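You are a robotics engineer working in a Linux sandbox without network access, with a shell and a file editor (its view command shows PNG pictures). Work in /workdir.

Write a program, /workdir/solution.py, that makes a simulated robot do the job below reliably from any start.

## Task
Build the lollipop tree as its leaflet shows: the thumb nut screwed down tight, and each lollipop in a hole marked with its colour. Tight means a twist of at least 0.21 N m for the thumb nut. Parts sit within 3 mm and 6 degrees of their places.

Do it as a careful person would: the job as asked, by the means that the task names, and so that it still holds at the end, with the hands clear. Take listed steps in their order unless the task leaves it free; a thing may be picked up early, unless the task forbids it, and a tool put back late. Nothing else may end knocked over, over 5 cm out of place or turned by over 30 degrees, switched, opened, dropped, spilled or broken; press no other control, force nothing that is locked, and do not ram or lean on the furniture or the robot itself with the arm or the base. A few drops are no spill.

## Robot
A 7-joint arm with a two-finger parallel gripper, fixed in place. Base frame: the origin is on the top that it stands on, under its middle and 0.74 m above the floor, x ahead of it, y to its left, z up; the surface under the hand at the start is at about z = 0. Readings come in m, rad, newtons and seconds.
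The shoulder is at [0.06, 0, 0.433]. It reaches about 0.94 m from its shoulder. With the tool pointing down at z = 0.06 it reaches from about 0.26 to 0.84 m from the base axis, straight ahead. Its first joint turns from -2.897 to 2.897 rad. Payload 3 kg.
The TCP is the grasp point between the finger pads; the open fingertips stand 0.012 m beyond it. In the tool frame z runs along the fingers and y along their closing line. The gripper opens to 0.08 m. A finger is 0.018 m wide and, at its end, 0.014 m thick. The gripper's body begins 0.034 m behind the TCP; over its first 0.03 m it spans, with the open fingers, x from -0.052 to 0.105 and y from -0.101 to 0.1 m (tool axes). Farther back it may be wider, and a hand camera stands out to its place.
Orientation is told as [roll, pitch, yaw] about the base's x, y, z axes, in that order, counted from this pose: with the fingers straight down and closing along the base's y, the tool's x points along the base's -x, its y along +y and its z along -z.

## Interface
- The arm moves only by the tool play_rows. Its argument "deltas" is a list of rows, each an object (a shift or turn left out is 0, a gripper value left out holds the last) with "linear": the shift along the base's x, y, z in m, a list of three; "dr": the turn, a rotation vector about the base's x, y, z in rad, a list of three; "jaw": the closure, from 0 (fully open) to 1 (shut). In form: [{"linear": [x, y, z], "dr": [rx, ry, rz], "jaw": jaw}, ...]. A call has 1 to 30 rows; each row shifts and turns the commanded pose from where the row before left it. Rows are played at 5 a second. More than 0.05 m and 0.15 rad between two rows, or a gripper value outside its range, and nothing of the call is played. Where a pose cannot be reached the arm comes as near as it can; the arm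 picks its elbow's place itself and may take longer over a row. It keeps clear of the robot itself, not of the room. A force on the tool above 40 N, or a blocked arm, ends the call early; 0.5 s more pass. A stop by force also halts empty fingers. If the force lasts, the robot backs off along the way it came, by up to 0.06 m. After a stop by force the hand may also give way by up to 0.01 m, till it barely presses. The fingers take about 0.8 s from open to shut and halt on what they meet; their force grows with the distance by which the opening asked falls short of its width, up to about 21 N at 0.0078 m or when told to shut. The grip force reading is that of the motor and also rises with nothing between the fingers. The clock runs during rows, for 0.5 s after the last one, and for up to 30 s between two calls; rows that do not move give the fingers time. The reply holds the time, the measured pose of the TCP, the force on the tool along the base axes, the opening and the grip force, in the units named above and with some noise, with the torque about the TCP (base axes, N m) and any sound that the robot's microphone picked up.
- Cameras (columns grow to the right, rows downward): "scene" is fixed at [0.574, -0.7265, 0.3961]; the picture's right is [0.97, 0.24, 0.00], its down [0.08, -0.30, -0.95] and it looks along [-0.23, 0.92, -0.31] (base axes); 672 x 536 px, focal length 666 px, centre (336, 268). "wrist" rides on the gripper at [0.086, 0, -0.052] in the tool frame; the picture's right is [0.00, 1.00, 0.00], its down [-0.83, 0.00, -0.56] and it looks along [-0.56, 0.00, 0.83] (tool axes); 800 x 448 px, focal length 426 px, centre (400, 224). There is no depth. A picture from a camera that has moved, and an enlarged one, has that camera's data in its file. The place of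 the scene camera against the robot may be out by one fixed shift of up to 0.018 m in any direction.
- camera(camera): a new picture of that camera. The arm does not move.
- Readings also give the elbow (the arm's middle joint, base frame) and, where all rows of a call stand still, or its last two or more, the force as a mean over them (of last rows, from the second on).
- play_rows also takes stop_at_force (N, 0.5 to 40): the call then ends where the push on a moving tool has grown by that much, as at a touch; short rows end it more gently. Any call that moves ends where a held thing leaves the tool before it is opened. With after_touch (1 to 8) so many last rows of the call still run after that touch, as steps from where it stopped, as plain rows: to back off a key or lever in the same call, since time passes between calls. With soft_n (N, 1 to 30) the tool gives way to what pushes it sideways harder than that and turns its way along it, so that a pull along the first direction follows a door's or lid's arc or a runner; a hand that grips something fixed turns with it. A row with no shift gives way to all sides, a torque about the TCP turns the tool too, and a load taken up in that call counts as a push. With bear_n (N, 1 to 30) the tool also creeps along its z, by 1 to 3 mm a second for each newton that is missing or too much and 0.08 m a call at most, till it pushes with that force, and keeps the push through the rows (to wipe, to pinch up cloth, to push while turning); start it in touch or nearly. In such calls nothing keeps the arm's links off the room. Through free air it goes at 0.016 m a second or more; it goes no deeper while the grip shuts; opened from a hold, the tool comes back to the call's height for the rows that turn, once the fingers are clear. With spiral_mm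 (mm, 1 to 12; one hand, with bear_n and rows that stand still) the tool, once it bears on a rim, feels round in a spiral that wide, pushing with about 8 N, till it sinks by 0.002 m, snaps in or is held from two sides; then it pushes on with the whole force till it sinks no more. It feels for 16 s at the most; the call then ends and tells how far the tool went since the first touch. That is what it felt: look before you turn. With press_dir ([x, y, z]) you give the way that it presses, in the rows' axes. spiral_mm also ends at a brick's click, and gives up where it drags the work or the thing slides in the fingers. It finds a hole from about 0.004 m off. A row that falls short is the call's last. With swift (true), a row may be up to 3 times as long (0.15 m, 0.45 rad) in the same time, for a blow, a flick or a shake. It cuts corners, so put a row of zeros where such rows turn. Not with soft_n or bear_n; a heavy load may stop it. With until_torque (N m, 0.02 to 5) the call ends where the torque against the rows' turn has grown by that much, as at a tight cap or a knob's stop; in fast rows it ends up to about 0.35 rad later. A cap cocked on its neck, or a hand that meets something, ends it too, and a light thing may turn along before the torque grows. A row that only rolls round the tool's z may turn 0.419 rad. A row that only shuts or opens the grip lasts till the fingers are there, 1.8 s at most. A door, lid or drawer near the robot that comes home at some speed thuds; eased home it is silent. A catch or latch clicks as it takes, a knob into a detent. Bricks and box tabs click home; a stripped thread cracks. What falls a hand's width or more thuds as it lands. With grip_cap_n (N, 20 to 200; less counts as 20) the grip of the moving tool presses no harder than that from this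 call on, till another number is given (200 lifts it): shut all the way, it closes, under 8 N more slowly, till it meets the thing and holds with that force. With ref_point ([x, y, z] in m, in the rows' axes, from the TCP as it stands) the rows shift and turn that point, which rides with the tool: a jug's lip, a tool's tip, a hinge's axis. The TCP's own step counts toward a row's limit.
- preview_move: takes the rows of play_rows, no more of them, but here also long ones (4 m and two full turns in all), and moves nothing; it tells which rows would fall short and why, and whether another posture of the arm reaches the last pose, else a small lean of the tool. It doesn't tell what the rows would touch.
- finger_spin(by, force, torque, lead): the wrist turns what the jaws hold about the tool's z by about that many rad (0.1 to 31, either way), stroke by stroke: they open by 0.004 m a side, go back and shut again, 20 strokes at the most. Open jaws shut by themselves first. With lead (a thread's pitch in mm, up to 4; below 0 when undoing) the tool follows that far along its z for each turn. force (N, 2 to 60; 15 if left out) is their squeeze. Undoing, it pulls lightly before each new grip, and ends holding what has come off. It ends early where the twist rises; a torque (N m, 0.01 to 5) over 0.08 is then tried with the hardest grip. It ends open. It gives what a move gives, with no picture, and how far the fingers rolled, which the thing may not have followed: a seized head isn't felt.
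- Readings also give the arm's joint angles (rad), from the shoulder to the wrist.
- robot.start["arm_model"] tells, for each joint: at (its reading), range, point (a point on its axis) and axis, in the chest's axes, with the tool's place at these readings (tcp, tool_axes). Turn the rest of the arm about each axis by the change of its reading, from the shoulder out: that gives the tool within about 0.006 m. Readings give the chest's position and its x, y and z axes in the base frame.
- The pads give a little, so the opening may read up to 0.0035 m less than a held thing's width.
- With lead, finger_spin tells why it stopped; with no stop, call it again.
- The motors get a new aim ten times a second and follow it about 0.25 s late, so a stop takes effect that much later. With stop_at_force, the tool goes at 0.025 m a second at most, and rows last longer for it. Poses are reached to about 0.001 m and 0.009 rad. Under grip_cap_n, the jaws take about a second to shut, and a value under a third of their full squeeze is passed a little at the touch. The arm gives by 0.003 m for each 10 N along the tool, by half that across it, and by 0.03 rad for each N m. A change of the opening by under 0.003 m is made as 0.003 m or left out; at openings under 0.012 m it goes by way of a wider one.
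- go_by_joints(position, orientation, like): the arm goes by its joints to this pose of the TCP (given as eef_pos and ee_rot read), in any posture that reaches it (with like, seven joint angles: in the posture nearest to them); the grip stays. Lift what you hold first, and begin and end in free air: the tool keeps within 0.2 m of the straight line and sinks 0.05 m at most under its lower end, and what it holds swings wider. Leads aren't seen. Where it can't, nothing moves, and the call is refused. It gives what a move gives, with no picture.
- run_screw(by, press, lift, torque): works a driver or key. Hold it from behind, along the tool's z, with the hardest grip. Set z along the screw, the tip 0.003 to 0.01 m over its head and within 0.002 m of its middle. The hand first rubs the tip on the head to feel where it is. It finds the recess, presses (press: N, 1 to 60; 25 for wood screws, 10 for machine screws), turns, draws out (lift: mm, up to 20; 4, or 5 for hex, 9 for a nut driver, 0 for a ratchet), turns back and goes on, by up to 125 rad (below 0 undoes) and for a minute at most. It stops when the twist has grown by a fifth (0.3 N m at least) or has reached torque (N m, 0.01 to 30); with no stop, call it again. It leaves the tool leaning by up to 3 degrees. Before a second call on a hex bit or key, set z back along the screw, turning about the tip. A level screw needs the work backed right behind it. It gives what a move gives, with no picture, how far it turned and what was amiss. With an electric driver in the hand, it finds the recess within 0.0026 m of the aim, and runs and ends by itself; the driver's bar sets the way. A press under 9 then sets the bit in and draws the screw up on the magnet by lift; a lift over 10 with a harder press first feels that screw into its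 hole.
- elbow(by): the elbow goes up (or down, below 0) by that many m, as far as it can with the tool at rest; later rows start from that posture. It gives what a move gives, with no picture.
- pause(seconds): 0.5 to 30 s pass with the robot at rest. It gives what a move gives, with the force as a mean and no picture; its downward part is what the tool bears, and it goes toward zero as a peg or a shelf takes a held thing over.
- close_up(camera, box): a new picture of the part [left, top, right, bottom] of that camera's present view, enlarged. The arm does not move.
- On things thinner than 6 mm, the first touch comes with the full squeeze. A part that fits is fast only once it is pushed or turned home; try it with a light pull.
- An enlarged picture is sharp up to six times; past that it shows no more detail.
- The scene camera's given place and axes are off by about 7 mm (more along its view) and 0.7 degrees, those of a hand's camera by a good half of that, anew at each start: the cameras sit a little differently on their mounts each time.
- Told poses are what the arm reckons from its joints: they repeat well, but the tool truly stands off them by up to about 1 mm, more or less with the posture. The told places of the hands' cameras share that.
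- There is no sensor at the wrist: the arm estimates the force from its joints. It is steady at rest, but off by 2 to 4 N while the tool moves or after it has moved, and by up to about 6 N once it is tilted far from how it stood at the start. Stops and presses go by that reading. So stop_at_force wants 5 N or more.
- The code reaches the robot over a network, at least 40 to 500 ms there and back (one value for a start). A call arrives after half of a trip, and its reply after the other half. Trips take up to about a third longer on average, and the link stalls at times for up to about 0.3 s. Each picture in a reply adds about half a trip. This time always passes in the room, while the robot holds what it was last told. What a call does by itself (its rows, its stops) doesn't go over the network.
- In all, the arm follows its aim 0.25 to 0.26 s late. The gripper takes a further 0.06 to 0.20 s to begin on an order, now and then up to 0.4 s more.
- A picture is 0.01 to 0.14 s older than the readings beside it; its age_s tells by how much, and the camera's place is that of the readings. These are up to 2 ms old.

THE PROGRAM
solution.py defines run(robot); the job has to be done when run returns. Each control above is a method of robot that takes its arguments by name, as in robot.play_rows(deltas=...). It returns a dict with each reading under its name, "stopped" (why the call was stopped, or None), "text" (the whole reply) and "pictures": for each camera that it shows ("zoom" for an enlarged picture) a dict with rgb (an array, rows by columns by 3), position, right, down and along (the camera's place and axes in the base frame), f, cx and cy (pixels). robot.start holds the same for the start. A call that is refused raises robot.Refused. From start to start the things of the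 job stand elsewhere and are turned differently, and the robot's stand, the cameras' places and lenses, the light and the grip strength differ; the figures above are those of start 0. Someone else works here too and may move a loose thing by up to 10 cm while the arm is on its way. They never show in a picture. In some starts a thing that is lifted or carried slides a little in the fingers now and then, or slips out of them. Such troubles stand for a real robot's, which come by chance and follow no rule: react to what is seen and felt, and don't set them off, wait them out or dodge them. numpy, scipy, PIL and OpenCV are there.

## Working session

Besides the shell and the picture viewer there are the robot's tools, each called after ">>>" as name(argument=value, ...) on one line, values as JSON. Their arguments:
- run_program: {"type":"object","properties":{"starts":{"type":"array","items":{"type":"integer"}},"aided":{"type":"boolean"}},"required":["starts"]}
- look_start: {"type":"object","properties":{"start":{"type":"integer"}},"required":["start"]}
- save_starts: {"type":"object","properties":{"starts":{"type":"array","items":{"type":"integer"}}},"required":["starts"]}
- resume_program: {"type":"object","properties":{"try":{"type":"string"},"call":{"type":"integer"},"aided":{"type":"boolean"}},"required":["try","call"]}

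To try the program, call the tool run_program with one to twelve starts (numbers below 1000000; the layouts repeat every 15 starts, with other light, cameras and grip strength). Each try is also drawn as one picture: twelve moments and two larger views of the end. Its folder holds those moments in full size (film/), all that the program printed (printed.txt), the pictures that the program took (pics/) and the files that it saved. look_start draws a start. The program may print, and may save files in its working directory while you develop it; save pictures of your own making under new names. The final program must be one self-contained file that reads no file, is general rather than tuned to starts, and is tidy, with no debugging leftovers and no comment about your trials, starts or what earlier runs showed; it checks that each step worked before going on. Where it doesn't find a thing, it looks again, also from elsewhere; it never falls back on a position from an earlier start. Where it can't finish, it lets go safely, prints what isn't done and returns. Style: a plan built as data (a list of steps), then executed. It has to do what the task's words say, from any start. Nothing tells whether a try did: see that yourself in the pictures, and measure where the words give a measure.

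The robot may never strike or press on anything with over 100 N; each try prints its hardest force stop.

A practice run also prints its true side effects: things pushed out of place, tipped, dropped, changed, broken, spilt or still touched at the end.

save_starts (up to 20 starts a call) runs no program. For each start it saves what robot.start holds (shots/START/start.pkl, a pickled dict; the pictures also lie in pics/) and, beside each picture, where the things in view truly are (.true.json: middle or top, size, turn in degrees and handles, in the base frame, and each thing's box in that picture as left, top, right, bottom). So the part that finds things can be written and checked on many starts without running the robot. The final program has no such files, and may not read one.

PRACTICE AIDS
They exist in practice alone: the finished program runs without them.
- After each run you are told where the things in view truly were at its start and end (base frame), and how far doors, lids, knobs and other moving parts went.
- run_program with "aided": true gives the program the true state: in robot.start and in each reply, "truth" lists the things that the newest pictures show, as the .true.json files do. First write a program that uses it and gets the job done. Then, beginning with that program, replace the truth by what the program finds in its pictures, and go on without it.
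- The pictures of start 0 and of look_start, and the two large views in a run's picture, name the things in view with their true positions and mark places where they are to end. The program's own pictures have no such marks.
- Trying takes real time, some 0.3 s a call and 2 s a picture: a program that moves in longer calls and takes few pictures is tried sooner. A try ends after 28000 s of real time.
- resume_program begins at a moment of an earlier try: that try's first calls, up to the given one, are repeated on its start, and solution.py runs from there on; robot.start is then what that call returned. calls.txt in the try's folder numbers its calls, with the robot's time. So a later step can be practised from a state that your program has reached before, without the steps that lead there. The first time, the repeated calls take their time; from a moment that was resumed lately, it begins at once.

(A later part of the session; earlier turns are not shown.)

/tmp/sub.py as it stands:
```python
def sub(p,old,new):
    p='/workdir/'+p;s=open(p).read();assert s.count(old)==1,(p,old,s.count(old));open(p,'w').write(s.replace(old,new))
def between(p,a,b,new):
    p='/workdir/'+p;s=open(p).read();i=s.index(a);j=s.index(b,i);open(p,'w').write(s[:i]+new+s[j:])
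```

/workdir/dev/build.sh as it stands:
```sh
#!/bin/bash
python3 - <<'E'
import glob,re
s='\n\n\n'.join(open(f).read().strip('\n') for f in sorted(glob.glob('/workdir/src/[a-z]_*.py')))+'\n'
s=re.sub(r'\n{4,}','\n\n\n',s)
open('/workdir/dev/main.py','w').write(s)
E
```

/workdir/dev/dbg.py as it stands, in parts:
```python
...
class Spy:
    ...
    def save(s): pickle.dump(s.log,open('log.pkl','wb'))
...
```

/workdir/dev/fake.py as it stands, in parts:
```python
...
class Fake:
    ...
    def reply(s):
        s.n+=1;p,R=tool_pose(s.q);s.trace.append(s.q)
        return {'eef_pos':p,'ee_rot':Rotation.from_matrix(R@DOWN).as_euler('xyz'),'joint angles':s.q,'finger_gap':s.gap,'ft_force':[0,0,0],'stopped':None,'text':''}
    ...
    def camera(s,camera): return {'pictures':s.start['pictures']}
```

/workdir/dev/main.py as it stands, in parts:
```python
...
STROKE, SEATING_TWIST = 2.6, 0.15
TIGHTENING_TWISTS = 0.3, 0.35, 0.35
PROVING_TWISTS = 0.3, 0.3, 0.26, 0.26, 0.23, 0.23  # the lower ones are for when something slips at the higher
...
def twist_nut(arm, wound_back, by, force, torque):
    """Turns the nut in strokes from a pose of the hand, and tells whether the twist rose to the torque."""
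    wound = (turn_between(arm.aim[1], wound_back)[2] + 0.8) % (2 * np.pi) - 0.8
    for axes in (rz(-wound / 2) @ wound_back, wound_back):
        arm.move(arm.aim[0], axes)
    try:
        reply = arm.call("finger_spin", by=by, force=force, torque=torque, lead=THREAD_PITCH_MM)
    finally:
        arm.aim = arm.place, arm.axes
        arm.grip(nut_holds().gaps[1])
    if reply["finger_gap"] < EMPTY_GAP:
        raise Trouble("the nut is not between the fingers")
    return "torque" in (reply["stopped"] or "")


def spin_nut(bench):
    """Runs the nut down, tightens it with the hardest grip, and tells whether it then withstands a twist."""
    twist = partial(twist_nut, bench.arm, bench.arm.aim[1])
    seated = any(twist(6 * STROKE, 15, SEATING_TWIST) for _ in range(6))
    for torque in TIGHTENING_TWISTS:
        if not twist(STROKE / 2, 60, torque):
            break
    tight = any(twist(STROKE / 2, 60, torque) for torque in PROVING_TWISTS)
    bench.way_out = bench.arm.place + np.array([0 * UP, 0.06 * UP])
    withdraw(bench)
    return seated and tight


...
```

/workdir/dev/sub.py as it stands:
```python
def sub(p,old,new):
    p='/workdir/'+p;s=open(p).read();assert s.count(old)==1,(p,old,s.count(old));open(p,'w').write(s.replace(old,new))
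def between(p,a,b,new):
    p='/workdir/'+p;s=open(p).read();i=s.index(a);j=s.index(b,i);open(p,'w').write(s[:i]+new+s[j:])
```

View /workdir/dev/final/leaf.png

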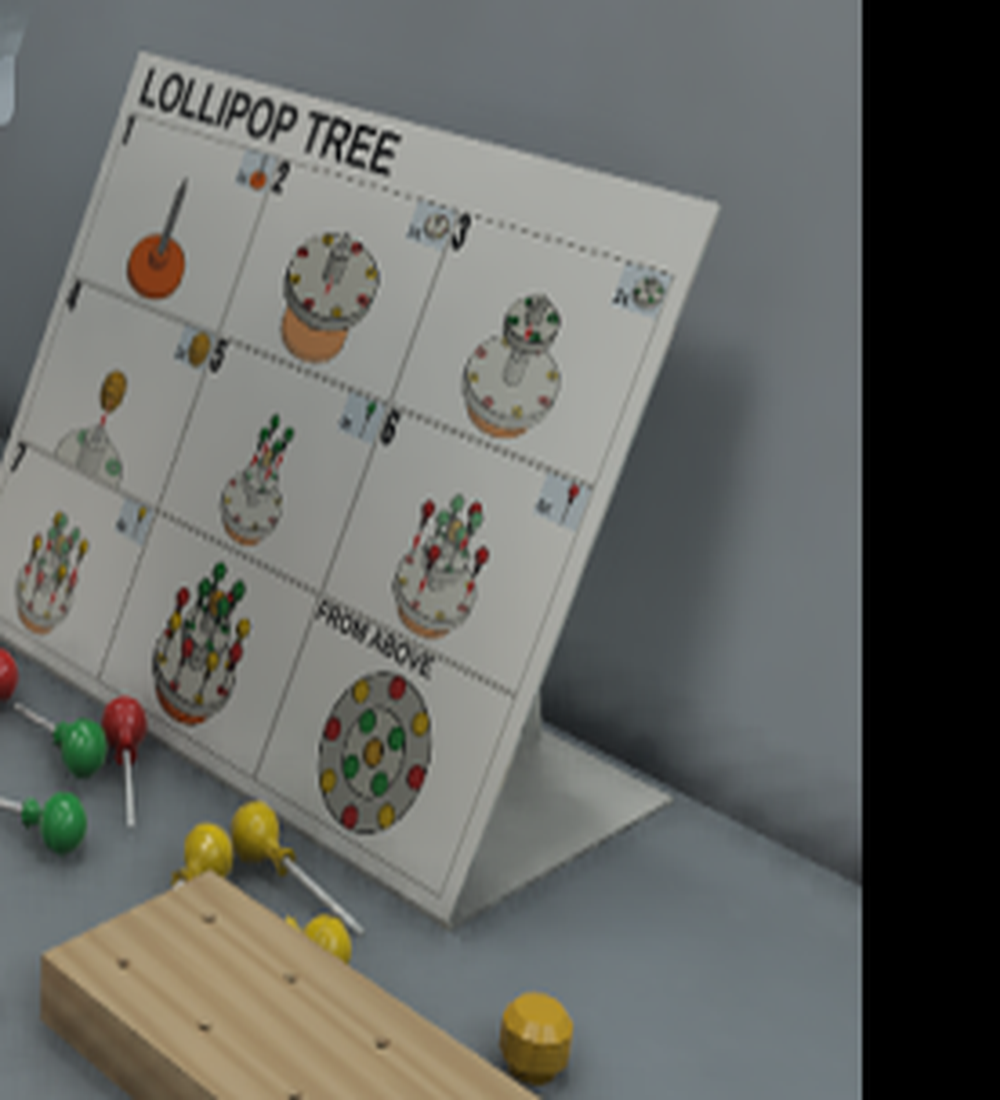

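```bash
cd /workdir/dev && python3 - <<'EOF'
from sub import *
sub('src/j_steps.py','''"""Turns the nut in strokes from a pose of the hand, and tells whether the twist rose to the torque."""''','''"""Turns the nut in strokes from a pose of the hand, and returns the reason why the turning stopped, if any."""''')
sub('src/j_steps.py','''    return "torque" in (reply["stopped"] or "")''','''    return reply["stopped"] or ""''')
sub('src/j_steps.py','''    seated = any(twist(6 * STROKE, 15, SEATING_TWIST) for _ in range(6))
    for torque in TIGHTENING_TWISTS:
        if not twist(STROKE / 2, 60, torque):
            break
    tight = any(twist(STROKE / 2, 60, torque) for torque in PROVING_TWISTS)''','''    seated = any("torque" in twist(6 * STROKE, 15, SEATING_TWIST) for _ in range(6))
    for torque in TIGHTENING_TWISTS:
        if not twist(STROKE / 2, 60, torque):  # a stroke that ends with no stop has slipped
            break
    tight = any("torque" in twist(STROKE / 2, 60, torque) for torque in PROVING_TWISTS)''')
EOF
cd /workdir && dev/build.sh && diff dev/main.py dev/good_055.py; awk 'length>120' dev/main.py | wc -l;  awk '$2<520' runs/055_start162/calls.txt | awk '{printf "%s:%s:%s ", $1,$2,substr($4,1,2)}'
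```

```text
2540c2540
<     """Turns the nut in strokes from a pose of the hand, and returns the reason why the turning stopped, if any."""
---
>     """Turns the nut in strokes from a pose of the hand, and tells whether the twist rose to the torque."""
2551c2551
<     return reply["stopped"] or ""
---
>     return "torque" in (reply["stopped"] or "")
2557c2557
<     seated = any("torque" in twist(6 * STROKE, 15, SEATING_TWIST) for _ in range(6))
---
>     seated = any(twist(6 * STROKE, 15, SEATING_TWIST) for _ in range(6))
2559c2559
<         if not twist(STROKE / 2, 60, torque):  # a stroke that ends with no stop has slipped
---
>         if not twist(STROKE / 2, 60, torque):
2561c2561
<     tight = any("torque" in twist(STROKE / 2, 60, torque) for torque in PROVING_TWISTS)
---
>     tight = any(twist(STROKE / 2, 60, torque) for torque in PROVING_TWISTS)
0
1:1.3:pl 2:3.6:go 3:6.0:go 4:8.3:go 5:8.6:ca 6:11.5:go 7:11.8:ca 8:14.7:go 9:15.0:ca 10:17.9:go 11:18.2:ca 12:21.0:go 13:21.3:ca 14:24.8:go 15:27.0:go 16:29.1:go 17:29.4:ca 18:31.6:go 19:32.7:go 20:33.0:ca 21:35.6:go 22:35.9:ca 23:38.3:go 24:38.6:ca 25:41.3:go 26:43.5:go 27:43.9:ca 28:47.2:go 29:47.5:ca 30:62.7:go 31:64.8:go 32:65.1:ca 33:65.6:cl 34:67.9:go 35:70.0:go 36:70.3:ca 37:70.8:cl 38:73.6:go 39:76.1:go 40:76.4:ca 41:76.9:cl 42:82.2:pl 43:83.6:go 44:86.1:go 45:86.4:ca 46:90.2:pl 47:91.6:pl 48:93.4:pl 49:95.7:go 50:98.8:go 51:102.7:pl 52:104.7:pl 53:106.3:pl 54:106.6:ca 55:110.3:pl 56:112.5:go 57:114.0:go 58:114.3:ca 59:118.1:pl 60:119.8:pl 61:121.6:pl 62:125.0:go 63:129.7:pl 64:131.2:pl 65:132.8:pl 66:133.1:ca 67:135.5:pl 68:137.9:go 69:140.0:go 70:141.3:go 71:141.7:ca 72:145.6:pl 73:147.0:pl 74:148.9:pl 75:152.0:go 76:153.3:go 77:157.2:pl 78:158.5:pl 79:160.1:pl 80:160.4:ca 81:163.4:go 82:165.5:go 83:165.8:ca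 84:166.4:cl 85:175.1:pl 86:178.8:go 87:181.4:go 88:183.9:go 89:185.8:go 90:186.1:ca 91:188.6:pl 92:191.1:go 93:194.0:go 94:196.8:go 95:197.1:ca 96:199.7:go 97:201.9:go 98:202.2:ca 99:205.1:go 100:206.4:go 101:206.7:ca 102:209.6:go 103:209.9:ca 104:212.3:go 105:212.7:ca 106:215.2:go 107:217.4:go 108:217.7:ca 109:224.6:go 110:227.5:go 111:227.8:ca 112:228.2:cl 113:230.6:go 114:232.7:go 115:233.0:ca 116:233.4:cl 117:236.3:go 118:239.0:go 119:239.3:ca 120:239.8:cl 121:242.8:go 122:245.0:go 123:245.3:ca 124:245.8:cl 125:252.2:pl 126:254.9:go 127:257.3:go 128:259.4:go 129:259.7:ca 130:263.5:pl 131:264.9:pl 132:265.9:pl 133:268.9:pl 134:270.5:pl 135:271.9:pl 136:273.5:pl 137:277.7:pl 138:280.2:go 139:282.7:go 140:285.2:go 141:285.5:ca 142:292.1:pl 143:294.0:pl 144:296.4:pl 145:299.1:go 146:301.9:go 147:306.6:pl 148:308.1:pl 149:309.7:pl 150:310.0:ca 151:312.2:pl 152:314.0:go 153:316.0:go 154:316.3:ca 155:320.1:pl 156:321.5:pl 157:323.4:pl 158:326.1:go 159:328.9:go 160:333.6:pl 161:334.9:pl 162:336.5:pl 163:336.8:ca 164:339.2:pl 165:341.5:go 166:341.8:ca 167:345.1:go 168:345.4:ca 169:348.3:go 170:350.8:go 171:351.1:ca 172:353.6:go 173:354.8:go 174:355.2:ca 175:357.5:go 176:357.8:ca 177:360.3:go 178:360.6:ca 179:367.0:go 180:369.1:go 181:369.4:ca 182:369.9:cl 183:372.6:go 184:374.9:go 185:377.2:go 186:377.5:ca 187:378.0:cl 188:380.4:go 189:382.5:go 190:382.8:ca 191:383.3:cl 192:386.2:pl 193:388.8:go 194:389.1:ca 195:393.1:pl 196:394.4:pl 197:396.0:pl 198:398.3:pl 199:400.6:go 200:402.6:go 201:403.8:go 202:404.1:ca 203:406.6:go 204:408.9:go 205:409.2:ca 206:412.6:go 207:412.9:ca 208:415.7:go 209:418.2:go 210:418.5:ca 211:420.7:go 212:421.9:go 213:422.2:ca 214:425.2:go 215:425.5:ca 216:432.0:go 217:434.5:go 218:434.8:ca 219:435.2:cl 220:437.9:go 221:440.2:go 222:442.6:go 223:442.9:ca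 224:443.3:cl 225:445.8:go 226:447.9:go 227:448.2:ca 228:448.7:cl 229:452.1:pl 230:454.2:go 231:456.2:go 232:456.5:ca 233:460.3:pl 234:461.5:pl 235:463.3:pl 236:466.1:go 237:469.8:go 238:473.8:pl 239:475.0:pl 240:476.6:pl 241:476.9:ca 242:479.3:go 243:481.1:go 244:481.4:ca 245:481.9:cl 246:492.5:pl 247:495.4:go 248:497.9:go 249:500.1:go 250:500.4:ca 251:504.2:pl 252:505.6:pl 253:506.7:pl 254:508.7:pl 255:510.2:pl 256:512.4:pl 257:514.0:pl 258:516.7:pl 259:519.4:go 
```

```bash
cd /workdir && cat > solution.py <<'EOF'
def run(robot):
    print(robot.start["text"][:900])
    robot.camera(camera="wrist")
    robot.camera(camera="scene")
EOF
```

```text
(no output)
```

>>> resume_program(try="055_start162", call=196)

```text
start 162: the program ran to its end; ended at 395 s after 2 calls; force stops 0; side effects: lol block is still touched; picture: runs/059_start162/film.png
truly, at the start (base frame, m): lollipop tree foot middle [0.292, -0.161, 0.079], turned -95.0 degrees; large tier middle [0.247, 0.035, 0.03], turned -94.0 degrees; small tier middle [0.112, -0.295, 0.025], turned 31.0 degrees; red lollipop middle [0.188, -0.542, 0.008], turned -92.0 degrees; yellow lollipop middle [0.491, 0.063, 0.008], turned 152.0 degrees; red lollipop middle [0.27, -0.307, 0.008], turned -31.0 degrees; yellow lollipop middle [0.491, -0.314, 0.008], turned -29.0 degrees; red lollipop middle [0.452, -0.083, 0.008], turned 144.0 degrees; yellow lollipop middle [0.425, -0.288, 0.008], turned -105.0 degrees; red lollipop middle [0.486, -0.184, 0.008], turned -66.0 degrees; yellow lollipop middle [0.449, -0.337, 0.008], turned 29.0 degrees; green lollipop middle [0.169, -0.431, 0.008], turned -165.0 degrees; green lollipop middle [0.477, -0.13, 0.008], turned 19.0 degrees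; green lollipop middle [0.41, -0.179, 0.008], turned 37.0 degrees; green lollipop middle [0.383, 0.217, 0.009], turned -142.0 degrees; thumb nut middle [0.482, -0.472, 0.013], turned -169.0 degrees
truly, at the end (base frame, m): lollipop tree foot middle [0.323, -0.192, 0.079], turned -99.0 degrees; large tier middle [0.247, 0.035, 0.03], turned -94.0 degrees; small tier middle [0.112, -0.295, 0.025], turned 31.0 degrees; red lollipop middle [0.188, -0.542, 0.008], turned -92.0 degrees; yellow lollipop middle [0.491, 0.063, 0.008], turned 152.0 degrees; red lollipop middle [0.27, -0.307, 0.008], turned -31.0 degrees; yellow lollipop middle [0.199, -0.633, 0.009], turned -79.0 degrees; red lollipop middle [0.269, 0.249, 0.008], turned 114.0 degrees; yellow lollipop middle [0.425, -0.288, 0.008], turned -105.0 degrees; red lollipop middle [0.072, -0.475, 0.008], turned 177.0 degrees; yellow lollipop middle [0.449, -0.337, 0.008], turned 29.0 degrees; green lollipop middle [0.169, -0.431, 0.008], turned -165.0 degrees; green lollipop middle [0.296, -0.626, 0.008], turned -86.0 degrees; green lollipop middle [0.383, 0.217, 0.009], turned -142.0 degrees; thumb nut middle [0.482, -0.472, 0.013], turned -169.0 degrees; wide lollipop block middle [0.375, -0.42, 0.014], turned -90.0 degrees
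clock: 394.4
eef_pos: [0.4532, -0.3773, 0.0277]
ee_rot: [-0.169, -0.009, 2.625]
ft_force: [-0.6, -0.3, 0.3]
moment: [-0.09, -0.31, -0.01]
finger_gap: 0.032
grip_force: 0.1
joint angles: [-1.293, 0.915, 0.421, 2.026, -0.515, 0.384, -3.143]
elbow: [0.1741, -0.2759, 0.5659]
joints allow a turn about the tool's z of: [6.283, -0.873]
chest position: [-0.0, 0.0, 0.4329]
chest axes: [[1.0, 0.0, 0.0], [0.0, 1.0, 0.0], [0.0, 0.0, 1.0]]
stopped in row 1: the force on the tool changed by as much as was asked; the commanded pose now lies on the row's line, as far along as the tool got
```

```bash
cd /workdir && cp dev/main.py solution.py && ls runs/059_start162/pics; python3 - <<'EOF'
from PIL import Image
import glob,json,os
fs=sorted(glob.glob('runs/055_start162/pics/*_wrist.png'))
calls=[l.split() for l in open('runs/055_start162/calls.txt')]
cams=[int(c[0]) for c in calls if c[3]=='camera']
ws=[f for f in fs if not os.path.basename(f).startswith('000')]
print(len(cams),len(ws))
k=cams.index(194);print(ws[k])
a=Image.open(ws[k]).convert('RGB');b=Image.open(sorted(glob.glob('runs/059_start162/pics/*_wrist.png'))[-1]).convert('RGB')
W=Image.new('RGB',(800,896));W.paste(a,(0,0));W.paste(b,(0,448));W.save('dev/t.png')
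EOF
```

```text
235_wrist.json
235_wrist.png
236_scene.json
236_scene.png
143 143
runs/055_start162/pics/231_wrist.png
```

View /workdir/dev/t.png

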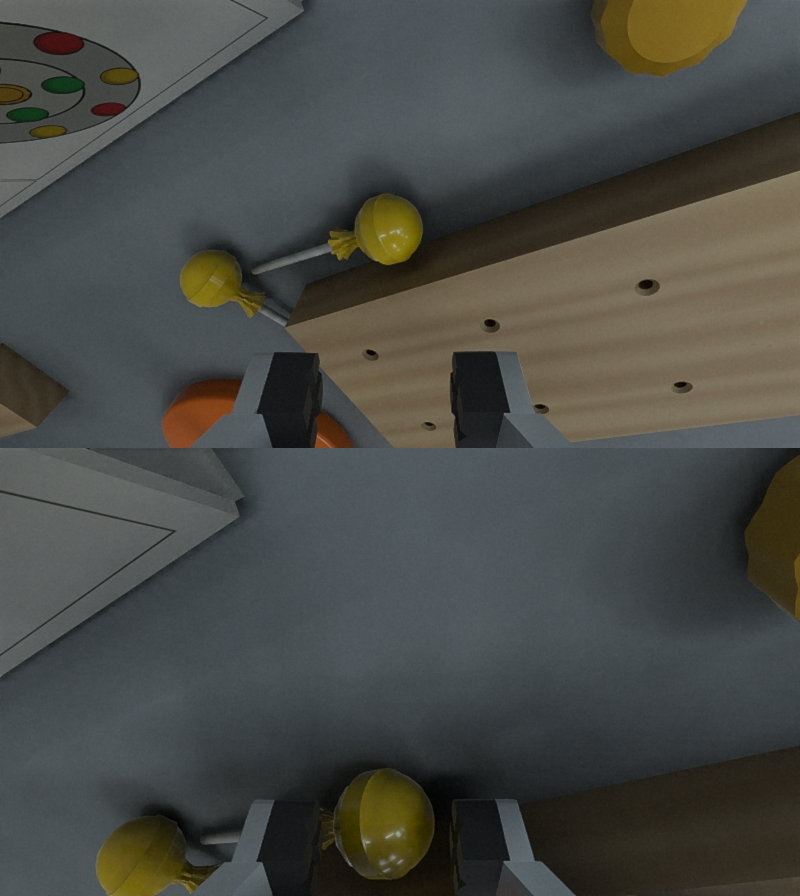

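```bash
cd /workdir && cmp solution.py dev/main.py && echo same && cp solution.py dev/good_060.py
```

```text
same
```

>>> run_program(starts=[168,169,170,171,172,173])

```text
start 168: the program ran to its end; ended at 1142 s after 584 calls; force stops 0; side effects: none; picture: runs/060_start168/film.png
truly, at the start (base frame, m): lollipop tree foot middle [0.317, -0.159, 0.079], turned 35.0 degrees; large tier middle [0.244, 0.176, 0.03], turned -45.0 degrees; small tier middle [0.506, -0.278, 0.025], turned -118.0 degrees; red lollipop middle [0.513, -0.049, 0.009], turned -94.0 degrees; yellow lollipop middle [0.17, 0.371, 0.009], turned -104.0 degrees; red lollipop middle [0.526, 0.156, 0.008], turned 68.0 degrees; yellow lollipop middle [0.622, 0.021, 0.008], turned 74.0 degrees; red lollipop middle [0.374, 0.079, 0.008], turned -24.0 degrees; yellow lollipop middle [0.781, -0.092, 0.008], turned -177.0 degrees; red lollipop middle [0.422, 0.032, 0.008], turned 112.0 degrees; yellow lollipop middle [0.432, -0.051, 0.008], turned -95.0 degrees; green lollipop middle [0.79, -0.205, 0.008], turned -163.0 degrees; green lollipop middle [0.495, 0.111, 0.008], turned 34.0 degrees; green lollipop middle [0.681, -0.259, 0.008], turned -28.0 degrees; green lollipop middle [0.487, 0.007, 0.008], turned 57.0 degrees; thumb nut middle [0.271, -0.028, 0.013], turned 75.0 degrees
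truly, at the end (base frame, m): lollipop tree foot middle [0.436, -0.16, 0.079], turned 33.0 degrees; large tier middle [0.436, -0.159, 0.065], turned -57.0 degrees; small tier middle [0.436, -0.159, 0.12], turned -56.0 degrees; red lollipop middle [0.393, -0.093, 0.085], turned 128.0 degrees; yellow lollipop middle [0.452, -0.082, 0.085], turned 97.0 degrees; red lollipop middle [0.478, -0.226, 0.085], turned -60.0 degrees; yellow lollipop middle [0.51, -0.177, 0.085], turned -45.0 degrees; red lollipop middle [0.37, -0.204, 0.085], turned -101.0 degrees; yellow lollipop middle [0.419, -0.237, 0.085], turned -105.0 degrees; red lollipop middle [0.501, -0.115, 0.085], turned -135.0 degrees; yellow lollipop middle [0.358, -0.144, 0.085], turned -158.0 degrees; green lollipop middle [0.476, -0.168, 0.145], turned -8.0 degrees; green lollipop middle [0.429, -0.199, 0.145], turned -49.0 degrees; green lollipop middle [0.4, -0.153, 0.145], turned 113.0 degrees; green lollipop middle [0.443, -0.12, 0.145], turned -22.0 degrees; thumb nut middle [0.436, -0.16, 0.158], turned 148.0 degrees
room round the foot: the red lollipop is not where it was; looking again
The tree is built.

start 169: the program ran to its end; ended at 1394 s after 609 calls; force stops 0; side effects: none; picture: runs/060_start169/film.png
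truly, at the start (base frame, m): lollipop tree foot middle [0.385, -0.06, 0.079], turned -135.0 degrees; large tier middle [0.476, 0.154, 0.03], turned -144.0 degrees; small tier middle [0.217, -0.083, 0.025], turned -134.0 degrees; red lollipop middle [0.339, -0.16, 0.008], turned -109.0 degrees; yellow lollipop middle [0.834, -0.035, 0.008], turned -150.0 degrees; red lollipop middle [0.089, -0.371, 0.009], turned -42.0 degrees; yellow lollipop middle [0.51, -0.188, 0.008], turned 69.0 degrees; yellow lollipop middle [0.523, -0.109, 0.008], turned 56.0 degrees; red lollipop middle [0.762, -0.048, 0.008], turned 137.0 degrees; yellow lollipop middle [0.422, -0.224, 0.008], turned -148.0 degrees; green lollipop middle [0.045, -0.165, 0.009], turned -161.0 degrees; green lollipop middle [0.126, -0.217, 0.008], turned -48.0 degrees; green lollipop middle [0.658, -0.032, 0.008], turned -7.0 degrees; thumb nut middle [0.391, -0.482, 0.013], turned -132.0 degrees; wide lollipop block middle [0.251, -0.279, 0.014], turned -135.0 degrees; lollipop tree leaflet middle [0.6, -0.275, 0.133], turned -135.0 degrees
truly, at the end (base frame, m): lollipop tree foot middle [0.436, -0.029, 0.079], turned -135.0 degrees; large tier middle [0.436, -0.029, 0.065], turned -45.0 degrees; small tier middle [0.436, -0.029, 0.12], turned -135.0 degrees; red lollipop middle [0.379, 0.027, 0.085], turned 90.0 degrees; yellow lollipop middle [0.358, -0.03, 0.085], turned 75.0 degrees; red lollipop middle [0.492, 0.024, 0.085], turned -151.0 degrees; yellow lollipop middle [0.437, -0.107, 0.085], turned -52.0 degrees; red lollipop middle [0.381, -0.086, 0.085], turned -120.0 degrees; yellow lollipop middle [0.435, 0.05, 0.085], turned 97.0 degrees; red lollipop middle [0.492, -0.085, 0.085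], turned -82.0 degrees; yellow lollipop middle [0.514, -0.029, 0.085], turned -8.0 degrees; green lollipop middle [0.476, -0.029, 0.145], turned -22.0 degrees; green lollipop middle [0.437, 0.01, 0.145], turned 30.0 degrees; green lollipop middle [0.437, -0.068, 0.145], turned -45.0 degrees; green lollipop middle [0.399, -0.03, 0.145], turned -52.0 degrees; thumb nut middle [0.436, -0.029, 0.158], turned -101.0 degrees
green lollipop 2 in its hole: the small tier is not where it was; looking again
The tree is built.

start 170: the program ran to its end; ended at 1034 s after 475 calls; force stops 0; side effects: none; picture: runs/060_start170/film.png
truly, at the start (base frame, m): lollipop tree foot middle [0.455, 0.004, 0.079], turned 127.0 degrees; large tier middle [0.246, 0.094, 0.03], turned -33.0 degrees; small tier middle [0.468, -0.397, 0.025], turned -68.0 degrees; red lollipop middle [0.869, -0.178, 0.008], turned -26.0 degrees; yellow lollipop middle [0.539, 0.083, 0.008], turned -64.0 degrees; red lollipop middle [0.649, -0.034, 0.008], turned 47.0 degrees; yellow lollipop middle [0.354, -0.241, 0.008], turned -53.0 degrees; red lollipop middle [0.311, -0.127, 0.008], turned -120.0 degrees; yellow lollipop middle [0.802, -0.264, 0.008], turned 10.0 degrees; red lollipop middle [0.183, 0.355, 0.008], turned 176.0 degrees; yellow lollipop middle [0.503, -0.098, 0.008], turned 65.0 degrees; green lollipop middle [0.794, -0.168, 0.008], turned -44.0 degrees; green lollipop middle [0.581, -0.337, 0.008], turned -84.0 degrees; green lollipop middle [0.726, -0.098, 0.009], turned 12.0 degrees; green lollipop middle [0.377, 0.358, 0.009], turned -106.0 degrees; thumb nut middle [0.495, -0.265, 0.013], turned 17.0 degrees
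truly, at the end (base frame, m): lollipop tree foot middle [0.455, 0.004, 0.079], turned 127.0 degrees; large tier middle [0.455, 0.004, 0.065], turned -143.0 degrees; small tier middle [0.455, 0.004, 0.12], turned -143.0 degrees; red lollipop middle [0.408, 0.068, 0.085], turned 98.0 degrees; yellow lollipop middle [0.376, 0.014, 0.085], turned 142.0 degrees; red lollipop middle [0.502, -0.06, 0.085], turned -74.0 degrees; yellow lollipop middle [0.443, -0.074, 0.085], turned -135.0 degrees; red lollipop middle [0.519, 0.052, 0.085], turned -31.0 degrees; yellow lollipop middle [0.532, -0.009, 0.085], turned -68.0 degrees; red lollipop middle [0.393, -0.045, 0.085], turned -135.0 degrees; yellow lollipop middle [0.468, 0.082, 0.085], turned 113.0 degrees; green lollipop middle [0.458, 0.041, 0.145], turned 105.0 degrees; green lollipop middle [0.415, 0.008, 0.145], turned -60.0 degrees; green lollipop middle [0.451, -0.035, 0.145], turned -47.0 degrees; green lollipop middle [0.494, -0.001, 0.145], turned -164.0 degrees; thumb nut middle [0.455, 0.004, 0.158], turned -157.0 degrees
green lollipop 4 in its hole: the green lollipop is not where it was; looking again
The tree is built.

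start 171: the program ran to its end; ended at 1252 s after 619 calls; force stops 0; side effects: none; picture: runs/060_start171/film.png
truly, at the start (base frame, m): lollipop tree foot middle [0.318, -0.26, 0.079], turned -92.0 degrees; large tier middle [0.227, -0.049, 0.03], turned -95.0 degrees; small tier middle [0.196, -0.4, 0.025], turned 96.0 degrees; red lollipop middle [0.29, -0.485, 0.008], turned 38.0 degrees; yellow lollipop middle [0.308, 0.116, 0.008], turned -26.0 degrees; red lollipop middle [0.488, -0.519, 0.009], turned 72.0 degrees; yellow lollipop middle [0.108, -0.51, 0.008], turned -95.0 degrees; red lollipop middle [0.485, -0.083, 0.008], turned -42.0 degrees; yellow lollipop middle [0.287, -0.627, 0.008], turned -59.0 degrees; red lollipop middle [0.456, -0.247, 0.008], turned 128.0 degrees; yellow lollipop middle [0.58, -0.555, 0.008], turned -79.0 degrees; green lollipop middle [0.175, -0.62, 0.008], turned -1.0 degrees; green lollipop middle [0.414, -0.288, 0.016], turned -40.0 degrees; green lollipop middle [0.221, -0.281, 0.016], turned -148.0 degrees; green lollipop middle [0.418, -0.348, 0.008], turned 43.0 degrees; thumb nut middle [0.477, -0.38, 0.013], turned 53.0 degrees
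truly, at the end (base frame, m): lollipop tree foot middle [0.333, -0.33, 0.079], turned -103.0 degrees; large tier middle [0.333, -0.329, 0.065], turned 167.0 degrees; small tier middle [0.333, -0.329, 0.12], turned 77.0 degrees; red lollipop middle [0.351, -0.251, 0.085], turned 60.0 degrees; yellow lollipop middle [0.266, -0.37, 0.085], turned -157.0 degrees; red lollipop middle [0.314, -0.404, 0.085], turned -112.0 degrees; yellow lollipop middle [0.292, -0.262, 0.085], turned 113.0 degrees; red lollipop middle [0.409, -0.349, 0.085], turned -22.0 degrees; yellow lollipop middle [0.397, -0.29, 0.085], turned 68.0 degrees; red lollipop middle [0.256, -0.312, 0.085], turned 173.0 degrees; yellow lollipop middle [0.375, -0.397, 0.085], turned -68.0 degrees; green lollipop middle [0.354, -0.364, 0.145], turned -82.0 degrees; green lollipop middle [0.368, -0.308, 0.145], turned 91.0 degrees; green lollipop middle [0.303, -0.348, 0.145], turned -149.0 degrees; green lollipop middle [0.313, -0.299, 0.145], turned -105.0 degrees; thumb nut middle [0.333, -0.33, 0.158], turned 8.0 degrees
the foot within reach: the foot is not where it was; looking again
the thumb nut screwed down: the nut did not settle on the stud; looking again
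The tree is built.

start 172: the program ran to its end; ended at 1180 s after 555 calls; force stops 0; side effects: none; picture: runs/060_start172/film.png
truly, at the start (base frame, m): lollipop tree foot middle [0.395, 0.091, 0.079], turned 52.0 degrees; large tier middle [0.609, 0.202, 0.03], turned -132.0 degrees; red lollipop middle [0.289, -0.335, 0.008], turned -74.0 degrees; yellow lollipop middle [0.647, -0.047, 0.008], turned -68.0 degrees; red lollipop middle [0.259, -0.075, 0.008], turned -143.0 degrees; yellow lollipop middle [0.181, -0.155, 0.008], turned -119.0 degrees; red lollipop middle [0.593, -0.088, 0.008], turned -162.0 degrees; yellow lollipop middle [0.487, -0.105, 0.008], turned 57.0 degrees; red lollipop middle [0.833, 0.225, 0.008], turned -7.0 degrees; yellow lollipop middle [0.442, -0.027, 0.008], turned -75.0 degrees; green lollipop middle [0.08, -0.218, 0.008], turned 36.0 degrees; green lollipop middle [0.432, -0.227, 0.009], turned -105.0 degrees; green lollipop middle [0.402, -0.104, 0.008], turned 3.0 degrees; green lollipop middle [0.524, -0.061, 0.008], turned 4.0 degrees; thumb nut middle [0.317, -0.42, 0.013], turned 65.0 degrees; wide lollipop block middle [0.322, -0.209, 0.014], turned -135.0 degrees
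truly, at the end (base frame, m): lollipop tree foot middle [0.453, 0.091, 0.079], turned 50.0 degrees; large tier middle [0.453, 0.091, 0.065], turned 140.0 degrees; small tier middle [0.453, 0.091, 0.12], turned 140.0 degrees; red lollipop middle [0.502, 0.15, 0.085], turned 15.0 degrees; yellow lollipop middle [0.532, 0.098, 0.085], turned -60.0 degrees; red lollipop middle [0.395, 0.139, 0.085], turned 135.0 degrees; yellow lollipop middle [0.447, 0.169, 0.085], turned 134.0 degrees; red lollipop middle [0.402, 0.03, 0.085], turned 151.0 degrees; yellow lollipop middle [0.46, 0.013, 0.085], turned -120.0 degrees; red lollipop middle [0.514, 0.041, 0.085], turned -15.0 degrees; yellow lollipop middle [0.376, 0.082, 0.085], turned 180.0 degrees; green lollipop middle [0.459, 0.054, 0.145], turned -113.0 degrees; green lollipop middle [0.493, 0.095, 0.145], turned 45.0 degrees; green lollipop middle [0.415, 0.09, 0.145], turned 50.0 degrees; green lollipop middle [0.451, 0.131, 0.145], turned 67.0 degrees; thumb nut middle [0.453, 0.091, 0.158], turned 135.0 degrees
the small tier on the post: the small tier is not where it was; looking again
The tree is built.

start 173: the program ran to its end; ended at 1433 s after 318 calls; force stops 18, the hardest at 137 N; side effects: none; picture: runs/060_start173/film.png
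truly, at the start (base frame, m): lollipop tree foot middle [0.408, -0.03, 0.079], turned -49.0 degrees; large tier middle [0.257, 0.131, 0.03], turned -58.0 degrees; small tier middle [0.483, -0.198, 0.025], turned 135.0 degrees; red lollipop middle [0.525, 0.054, 0.008], turned 112.0 degrees; yellow lollipop middle [0.151, 0.36, 0.008], turned 96.0 degrees; red lollipop middle [0.332, -0.173, 0.008], turned -117.0 degrees; yellow lollipop middle [0.523, 0.107, 0.008], turned -7.0 degrees; red lollipop middle [0.394, 0.412, 0.008], turned 154.0 degrees; yellow lollipop middle [0.829, -0.08, 0.008], turned 1.0 degrees; red lollipop middle [0.208, 0.307, 0.008], turned 75.0 degrees; yellow lollipop middle [0.693, -0.003, 0.008], turned 35.0 degrees; green lollipop middle [0.615, 0.048, 0.008], turned 92.0 degrees; green lollipop middle [0.763, -0.244, 0.009], turned -127.0 degrees; green lollipop middle [0.557, -0.141, 0.009], turned -62.0 degrees; green lollipop middle [0.478, 0.184, 0.009], turned 40.0 degrees; thumb nut middle [0.548, -0.367, 0.013], turned 77.0 degrees
truly, at the end (base frame, m): lollipop tree foot middle [0.408, -0.03, 0.079], turned -49.0 degrees; large tier middle [0.257, 0.131, 0.03], turned -58.0 degrees; small tier middle [0.483, -0.198, 0.025], turned 135.0 degrees; red lollipop middle [0.525, 0.054, 0.008], turned 112.0 degrees; yellow lollipop middle [0.151, 0.36, 0.008], turned 96.0 degrees; red lollipop middle [0.332, -0.173, 0.008], turned -117.0 degrees; yellow lollipop middle [0.523, 0.107, 0.008], turned -7.0 degrees; red lollipop middle [0.394, 0.412, 0.008], turned 154.0 degrees; yellow lollipop middle [0.829, -0.08, 0.008], turned 1.0 degrees; red lollipop middle [0.208, 0.307, 0.008], turned 75.0 degrees; yellow lollipop middle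 [0.693, -0.003, 0.008], turned 35.0 degrees; green lollipop middle [0.615, 0.048, 0.008], turned 92.0 degrees; green lollipop middle [0.763, -0.244, 0.009], turned -127.0 degrees; green lollipop middle [0.557, -0.141, 0.009], turned -62.0 degrees; green lollipop middle [0.478, 0.184, 0.009], turned 40.0 degrees; thumb nut middle [0.548, -0.367, 0.013], turned 77.0 degrees
 on its way: the force on the tool passed its limit at 40 N (the readings are from after the stop); looking again
the parts found: the arm stopped on its way: the arm was blocked; looking again
the parts found: the arm stopped on its way: the force on the tool passed its limit at 51 N (the readings are from after the stop); looking again
the parts found: the arm stopped on its way: the force on the tool passed its limit at 74 N (the readings are from after the stop); looking again
the parts found: the arm stopped on its way: the force on the tool passed its limit at 40 N (the readings are from after the stop); looking again
the parts found: the arm stopped on its way: the force on the tool passed its limit at 40 N (the readings are from after the stop); looking again
the parts found: the arm stopped on its way: the force on the tool passed its limit at 81 N (the readings are from after the stop); looking again
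the parts found: the arm stopped on its way: the force on the tool passed its limit at 137 N (the readings are from after the stop); looking again
the parts found: the arm stopped on its way: the force on the tool passed its limit at 52 N (the readings are from after the stop); looking again
the parts found: the arm stopped on its way: the force on the tool passed its limit at 40 N (the readings are from after the stop); looking again
the parts found: the arm stopped on its way: the force on the tool passed its limit at 40 N (the readings are from after the stop); looking again
the parts found: the arm stopped on its way: the force on the tool passed its limit at 40 N (the readings are from after the stop); looking again
the parts found: the arm stopped on its way: the force on the tool passed its limit at 40 N (the readings are from after the stop); looking again
the parts found: the arm stopped on its way: the force on the tool passed its limit at 40 N (the readings are from after the stop); looking again
Not done: the parts found; room round the foot; the foot within reach; the large tier on the post; the small tier on the post; the thumb nut screwed down; the thumb nut tight; green lollipop 1 in its hole; green lollipop 2 in its hole; green lollipop 3 in its hole; green lollipop 4 in its hole; red lollipop 1 in its hole; red lollipop 2 in its hole; red lollipop 3 in its hole; red lollipop 4 in its hole; yellow lollipop 1 in its hole; yellow lollipop 2 in its hole; yellow lollipop 3 in its hole; yellow lollipop 4 in its hole; the tree looked over
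```

View /workdir/runs/060_start173/film.png

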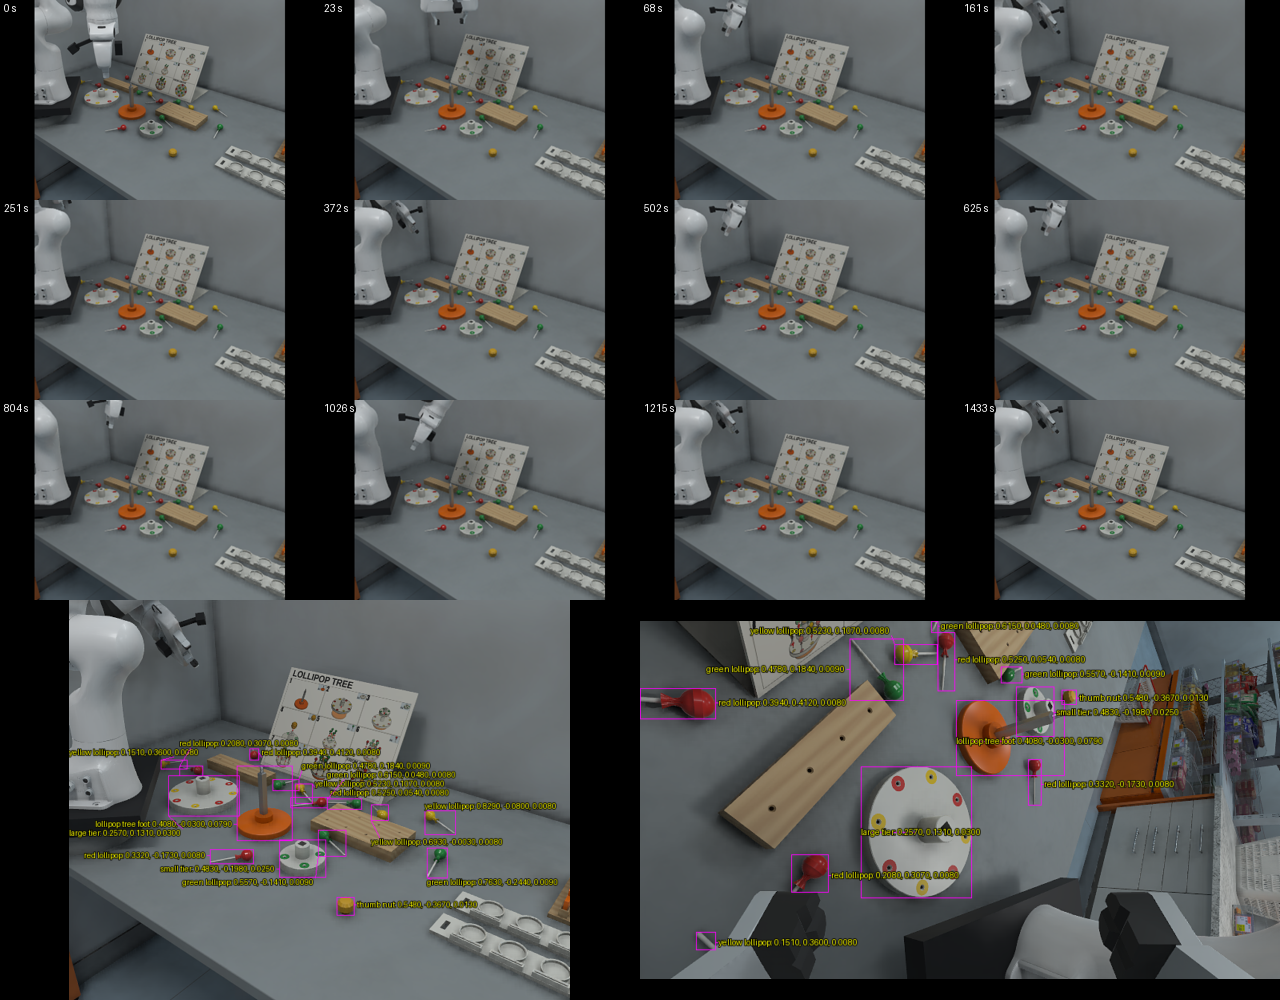

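```bash
cd /workdir/runs/060_start173; cut -c1-150 printed.txt | head -24; head -70 calls.txt | awk '{printf "%s:%s:%s ", $1,$2,substr($4,1,2)}'; echo; ls pics | grep png | head -40 | tr '\n' ' '
```

```text
the parts found: the arm stopped on its way: the force on the tool passed its limit at 40 N (the readings are from after the stop); looking again
the parts found: the arm stopped on its way: the arm was blocked; looking again
the parts found: the arm stopped on its way: the force on the tool passed its limit at 40 N (the readings are from after the stop); looking again
the parts found: the arm stopped on its way: the force on the tool passed its limit at 40 N (the readings are from after the stop); looking again
the parts found: the arm stopped on its way: the force on the tool passed its limit at 40 N (the readings are from after the stop); looking again
the parts found: the arm stopped on its way: the force on the tool passed its limit at 40 N (the readings are from after the stop); looking again
the parts found: the arm stopped on its way: the force on the tool passed its limit at 40 N (the readings are from after the stop); looking again
the parts found: the arm stopped on its way: the arm was blocked; looking again
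the parts found: the arm stopped on its way: the force on the tool passed its limit at 51 N (the readings are from after the stop); looking again
the parts found: the arm stopped on its way: the force on the tool passed its limit at 74 N (the readings are from after the stop); looking again
the parts found: the arm stopped on its way: the force on the tool passed its limit at 40 N (the readings are from after the stop); looking again
the parts found: the arm stopped on its way: the force on the tool passed its limit at 40 N (the readings are from after the stop); looking again
the parts found: the arm stopped on its way: the force on the tool passed its limit at 81 N (the readings are from after the stop); looking again
the parts found: the arm stopped on its way: the force on the tool passed its limit at 137 N (the readings are from after the stop); looking again
the parts found: the arm stopped on its way: the force on the tool passed its limit at 52 N (the readings are from after the stop); looking again
the parts found: the arm stopped on its way: the force on the tool passed its limit at 40 N (the readings are from after the stop); looking again
the parts found: the arm stopped on its way: the force on the tool passed its limit at 40 N (the readings are from after the stop); looking again
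the parts found: the arm stopped on its way: the force on the tool passed its limit at 40 N (the readings are from after the stop); looking again
the parts found: the arm stopped on its way: the force on the tool passed its limit at 40 N (the readings are from after the stop); looking again
the parts found: the arm stopped on its way: the force on the tool passed its limit at 40 N (the readings are from after the stop); looking again
Not done: the parts found; room round the foot; the foot within reach; the large tier on the post; the small tier on the post; the thumb nut screwed d
1:1.2:pl 2:3.4:go 3:5.5:go 4:7.6:go 5:7.8:ca 6:10.4:go 7:10.6:ca 8:13.3:go 9:13.4:ca 10:16.0:go 11:16.2:ca 12:18.8:go 13:19.2:ca 14:23.1:go 15:25.1:go 16:27.1:go 17:29.1:go 18:30.4:go 19:30.6:ca 20:32.1:go 21:34.0:go 22:35.2:go 23:35.3:ca 24:67.7:go 25:70.0:go 26:70.2:ca 27:85.7:go 28:86.7:go 29:86.9:ca 30:89.0:go 31:89.2:ca 32:91.5:go 33:92.9:go 34:93.0:ca 35:125.4:go 36:127.7:go 37:127.8:ca 38:160.7:go 39:163.1:go 40:165.2:go 41:165.4:ca 42:167.4:go 43:168.7:go 44:168.9:ca 45:201.1:go 46:203.2:go 47:203.4:ca 48:208.8:go 49:209.0:ca 50:211.6:go 51:213.8:go 52:216.2:go 53:216.3:ca 54:219.6:go 55:221.6:go 56:223.7:go 57:224.8:go 58:225.0:ca 59:237.9:go 60:240.0:go 61:242.0:go 62:242.2:ca 63:248.1:go 64:250.3:go 65:251.4:go 66:253.7:go 67:255.8:go 68:255.9:ca 69:257.8:go 70:259.1:go 
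000_scene.png 000_wrist.png 006_wrist.png 008_wrist.png 011_wrist.png 014_wrist.png 016_wrist.png 024_wrist.png 029_wrist.png 033_wrist.png 037_wrist.png 039_wrist.png 043_wrist.png 047_wrist.png 052_wrist.png 055_wrist.png 059_wrist.png 061_wrist.png 066_wrist.png 071_wrist.png 076_wrist.png 083_wrist.png 086_wrist.png 090_wrist.png 093_wrist.png 095_wrist.png 098_wrist.png 102_wrist.png 107_wrist.png 110_wrist.png 114_wrist.png 116_wrist.png 120_wrist.png 126_wrist.png 130_wrist.png 137_wrist.png 140_wrist.png 144_wrist.png 147_wrist.png 149_wrist.png 
```

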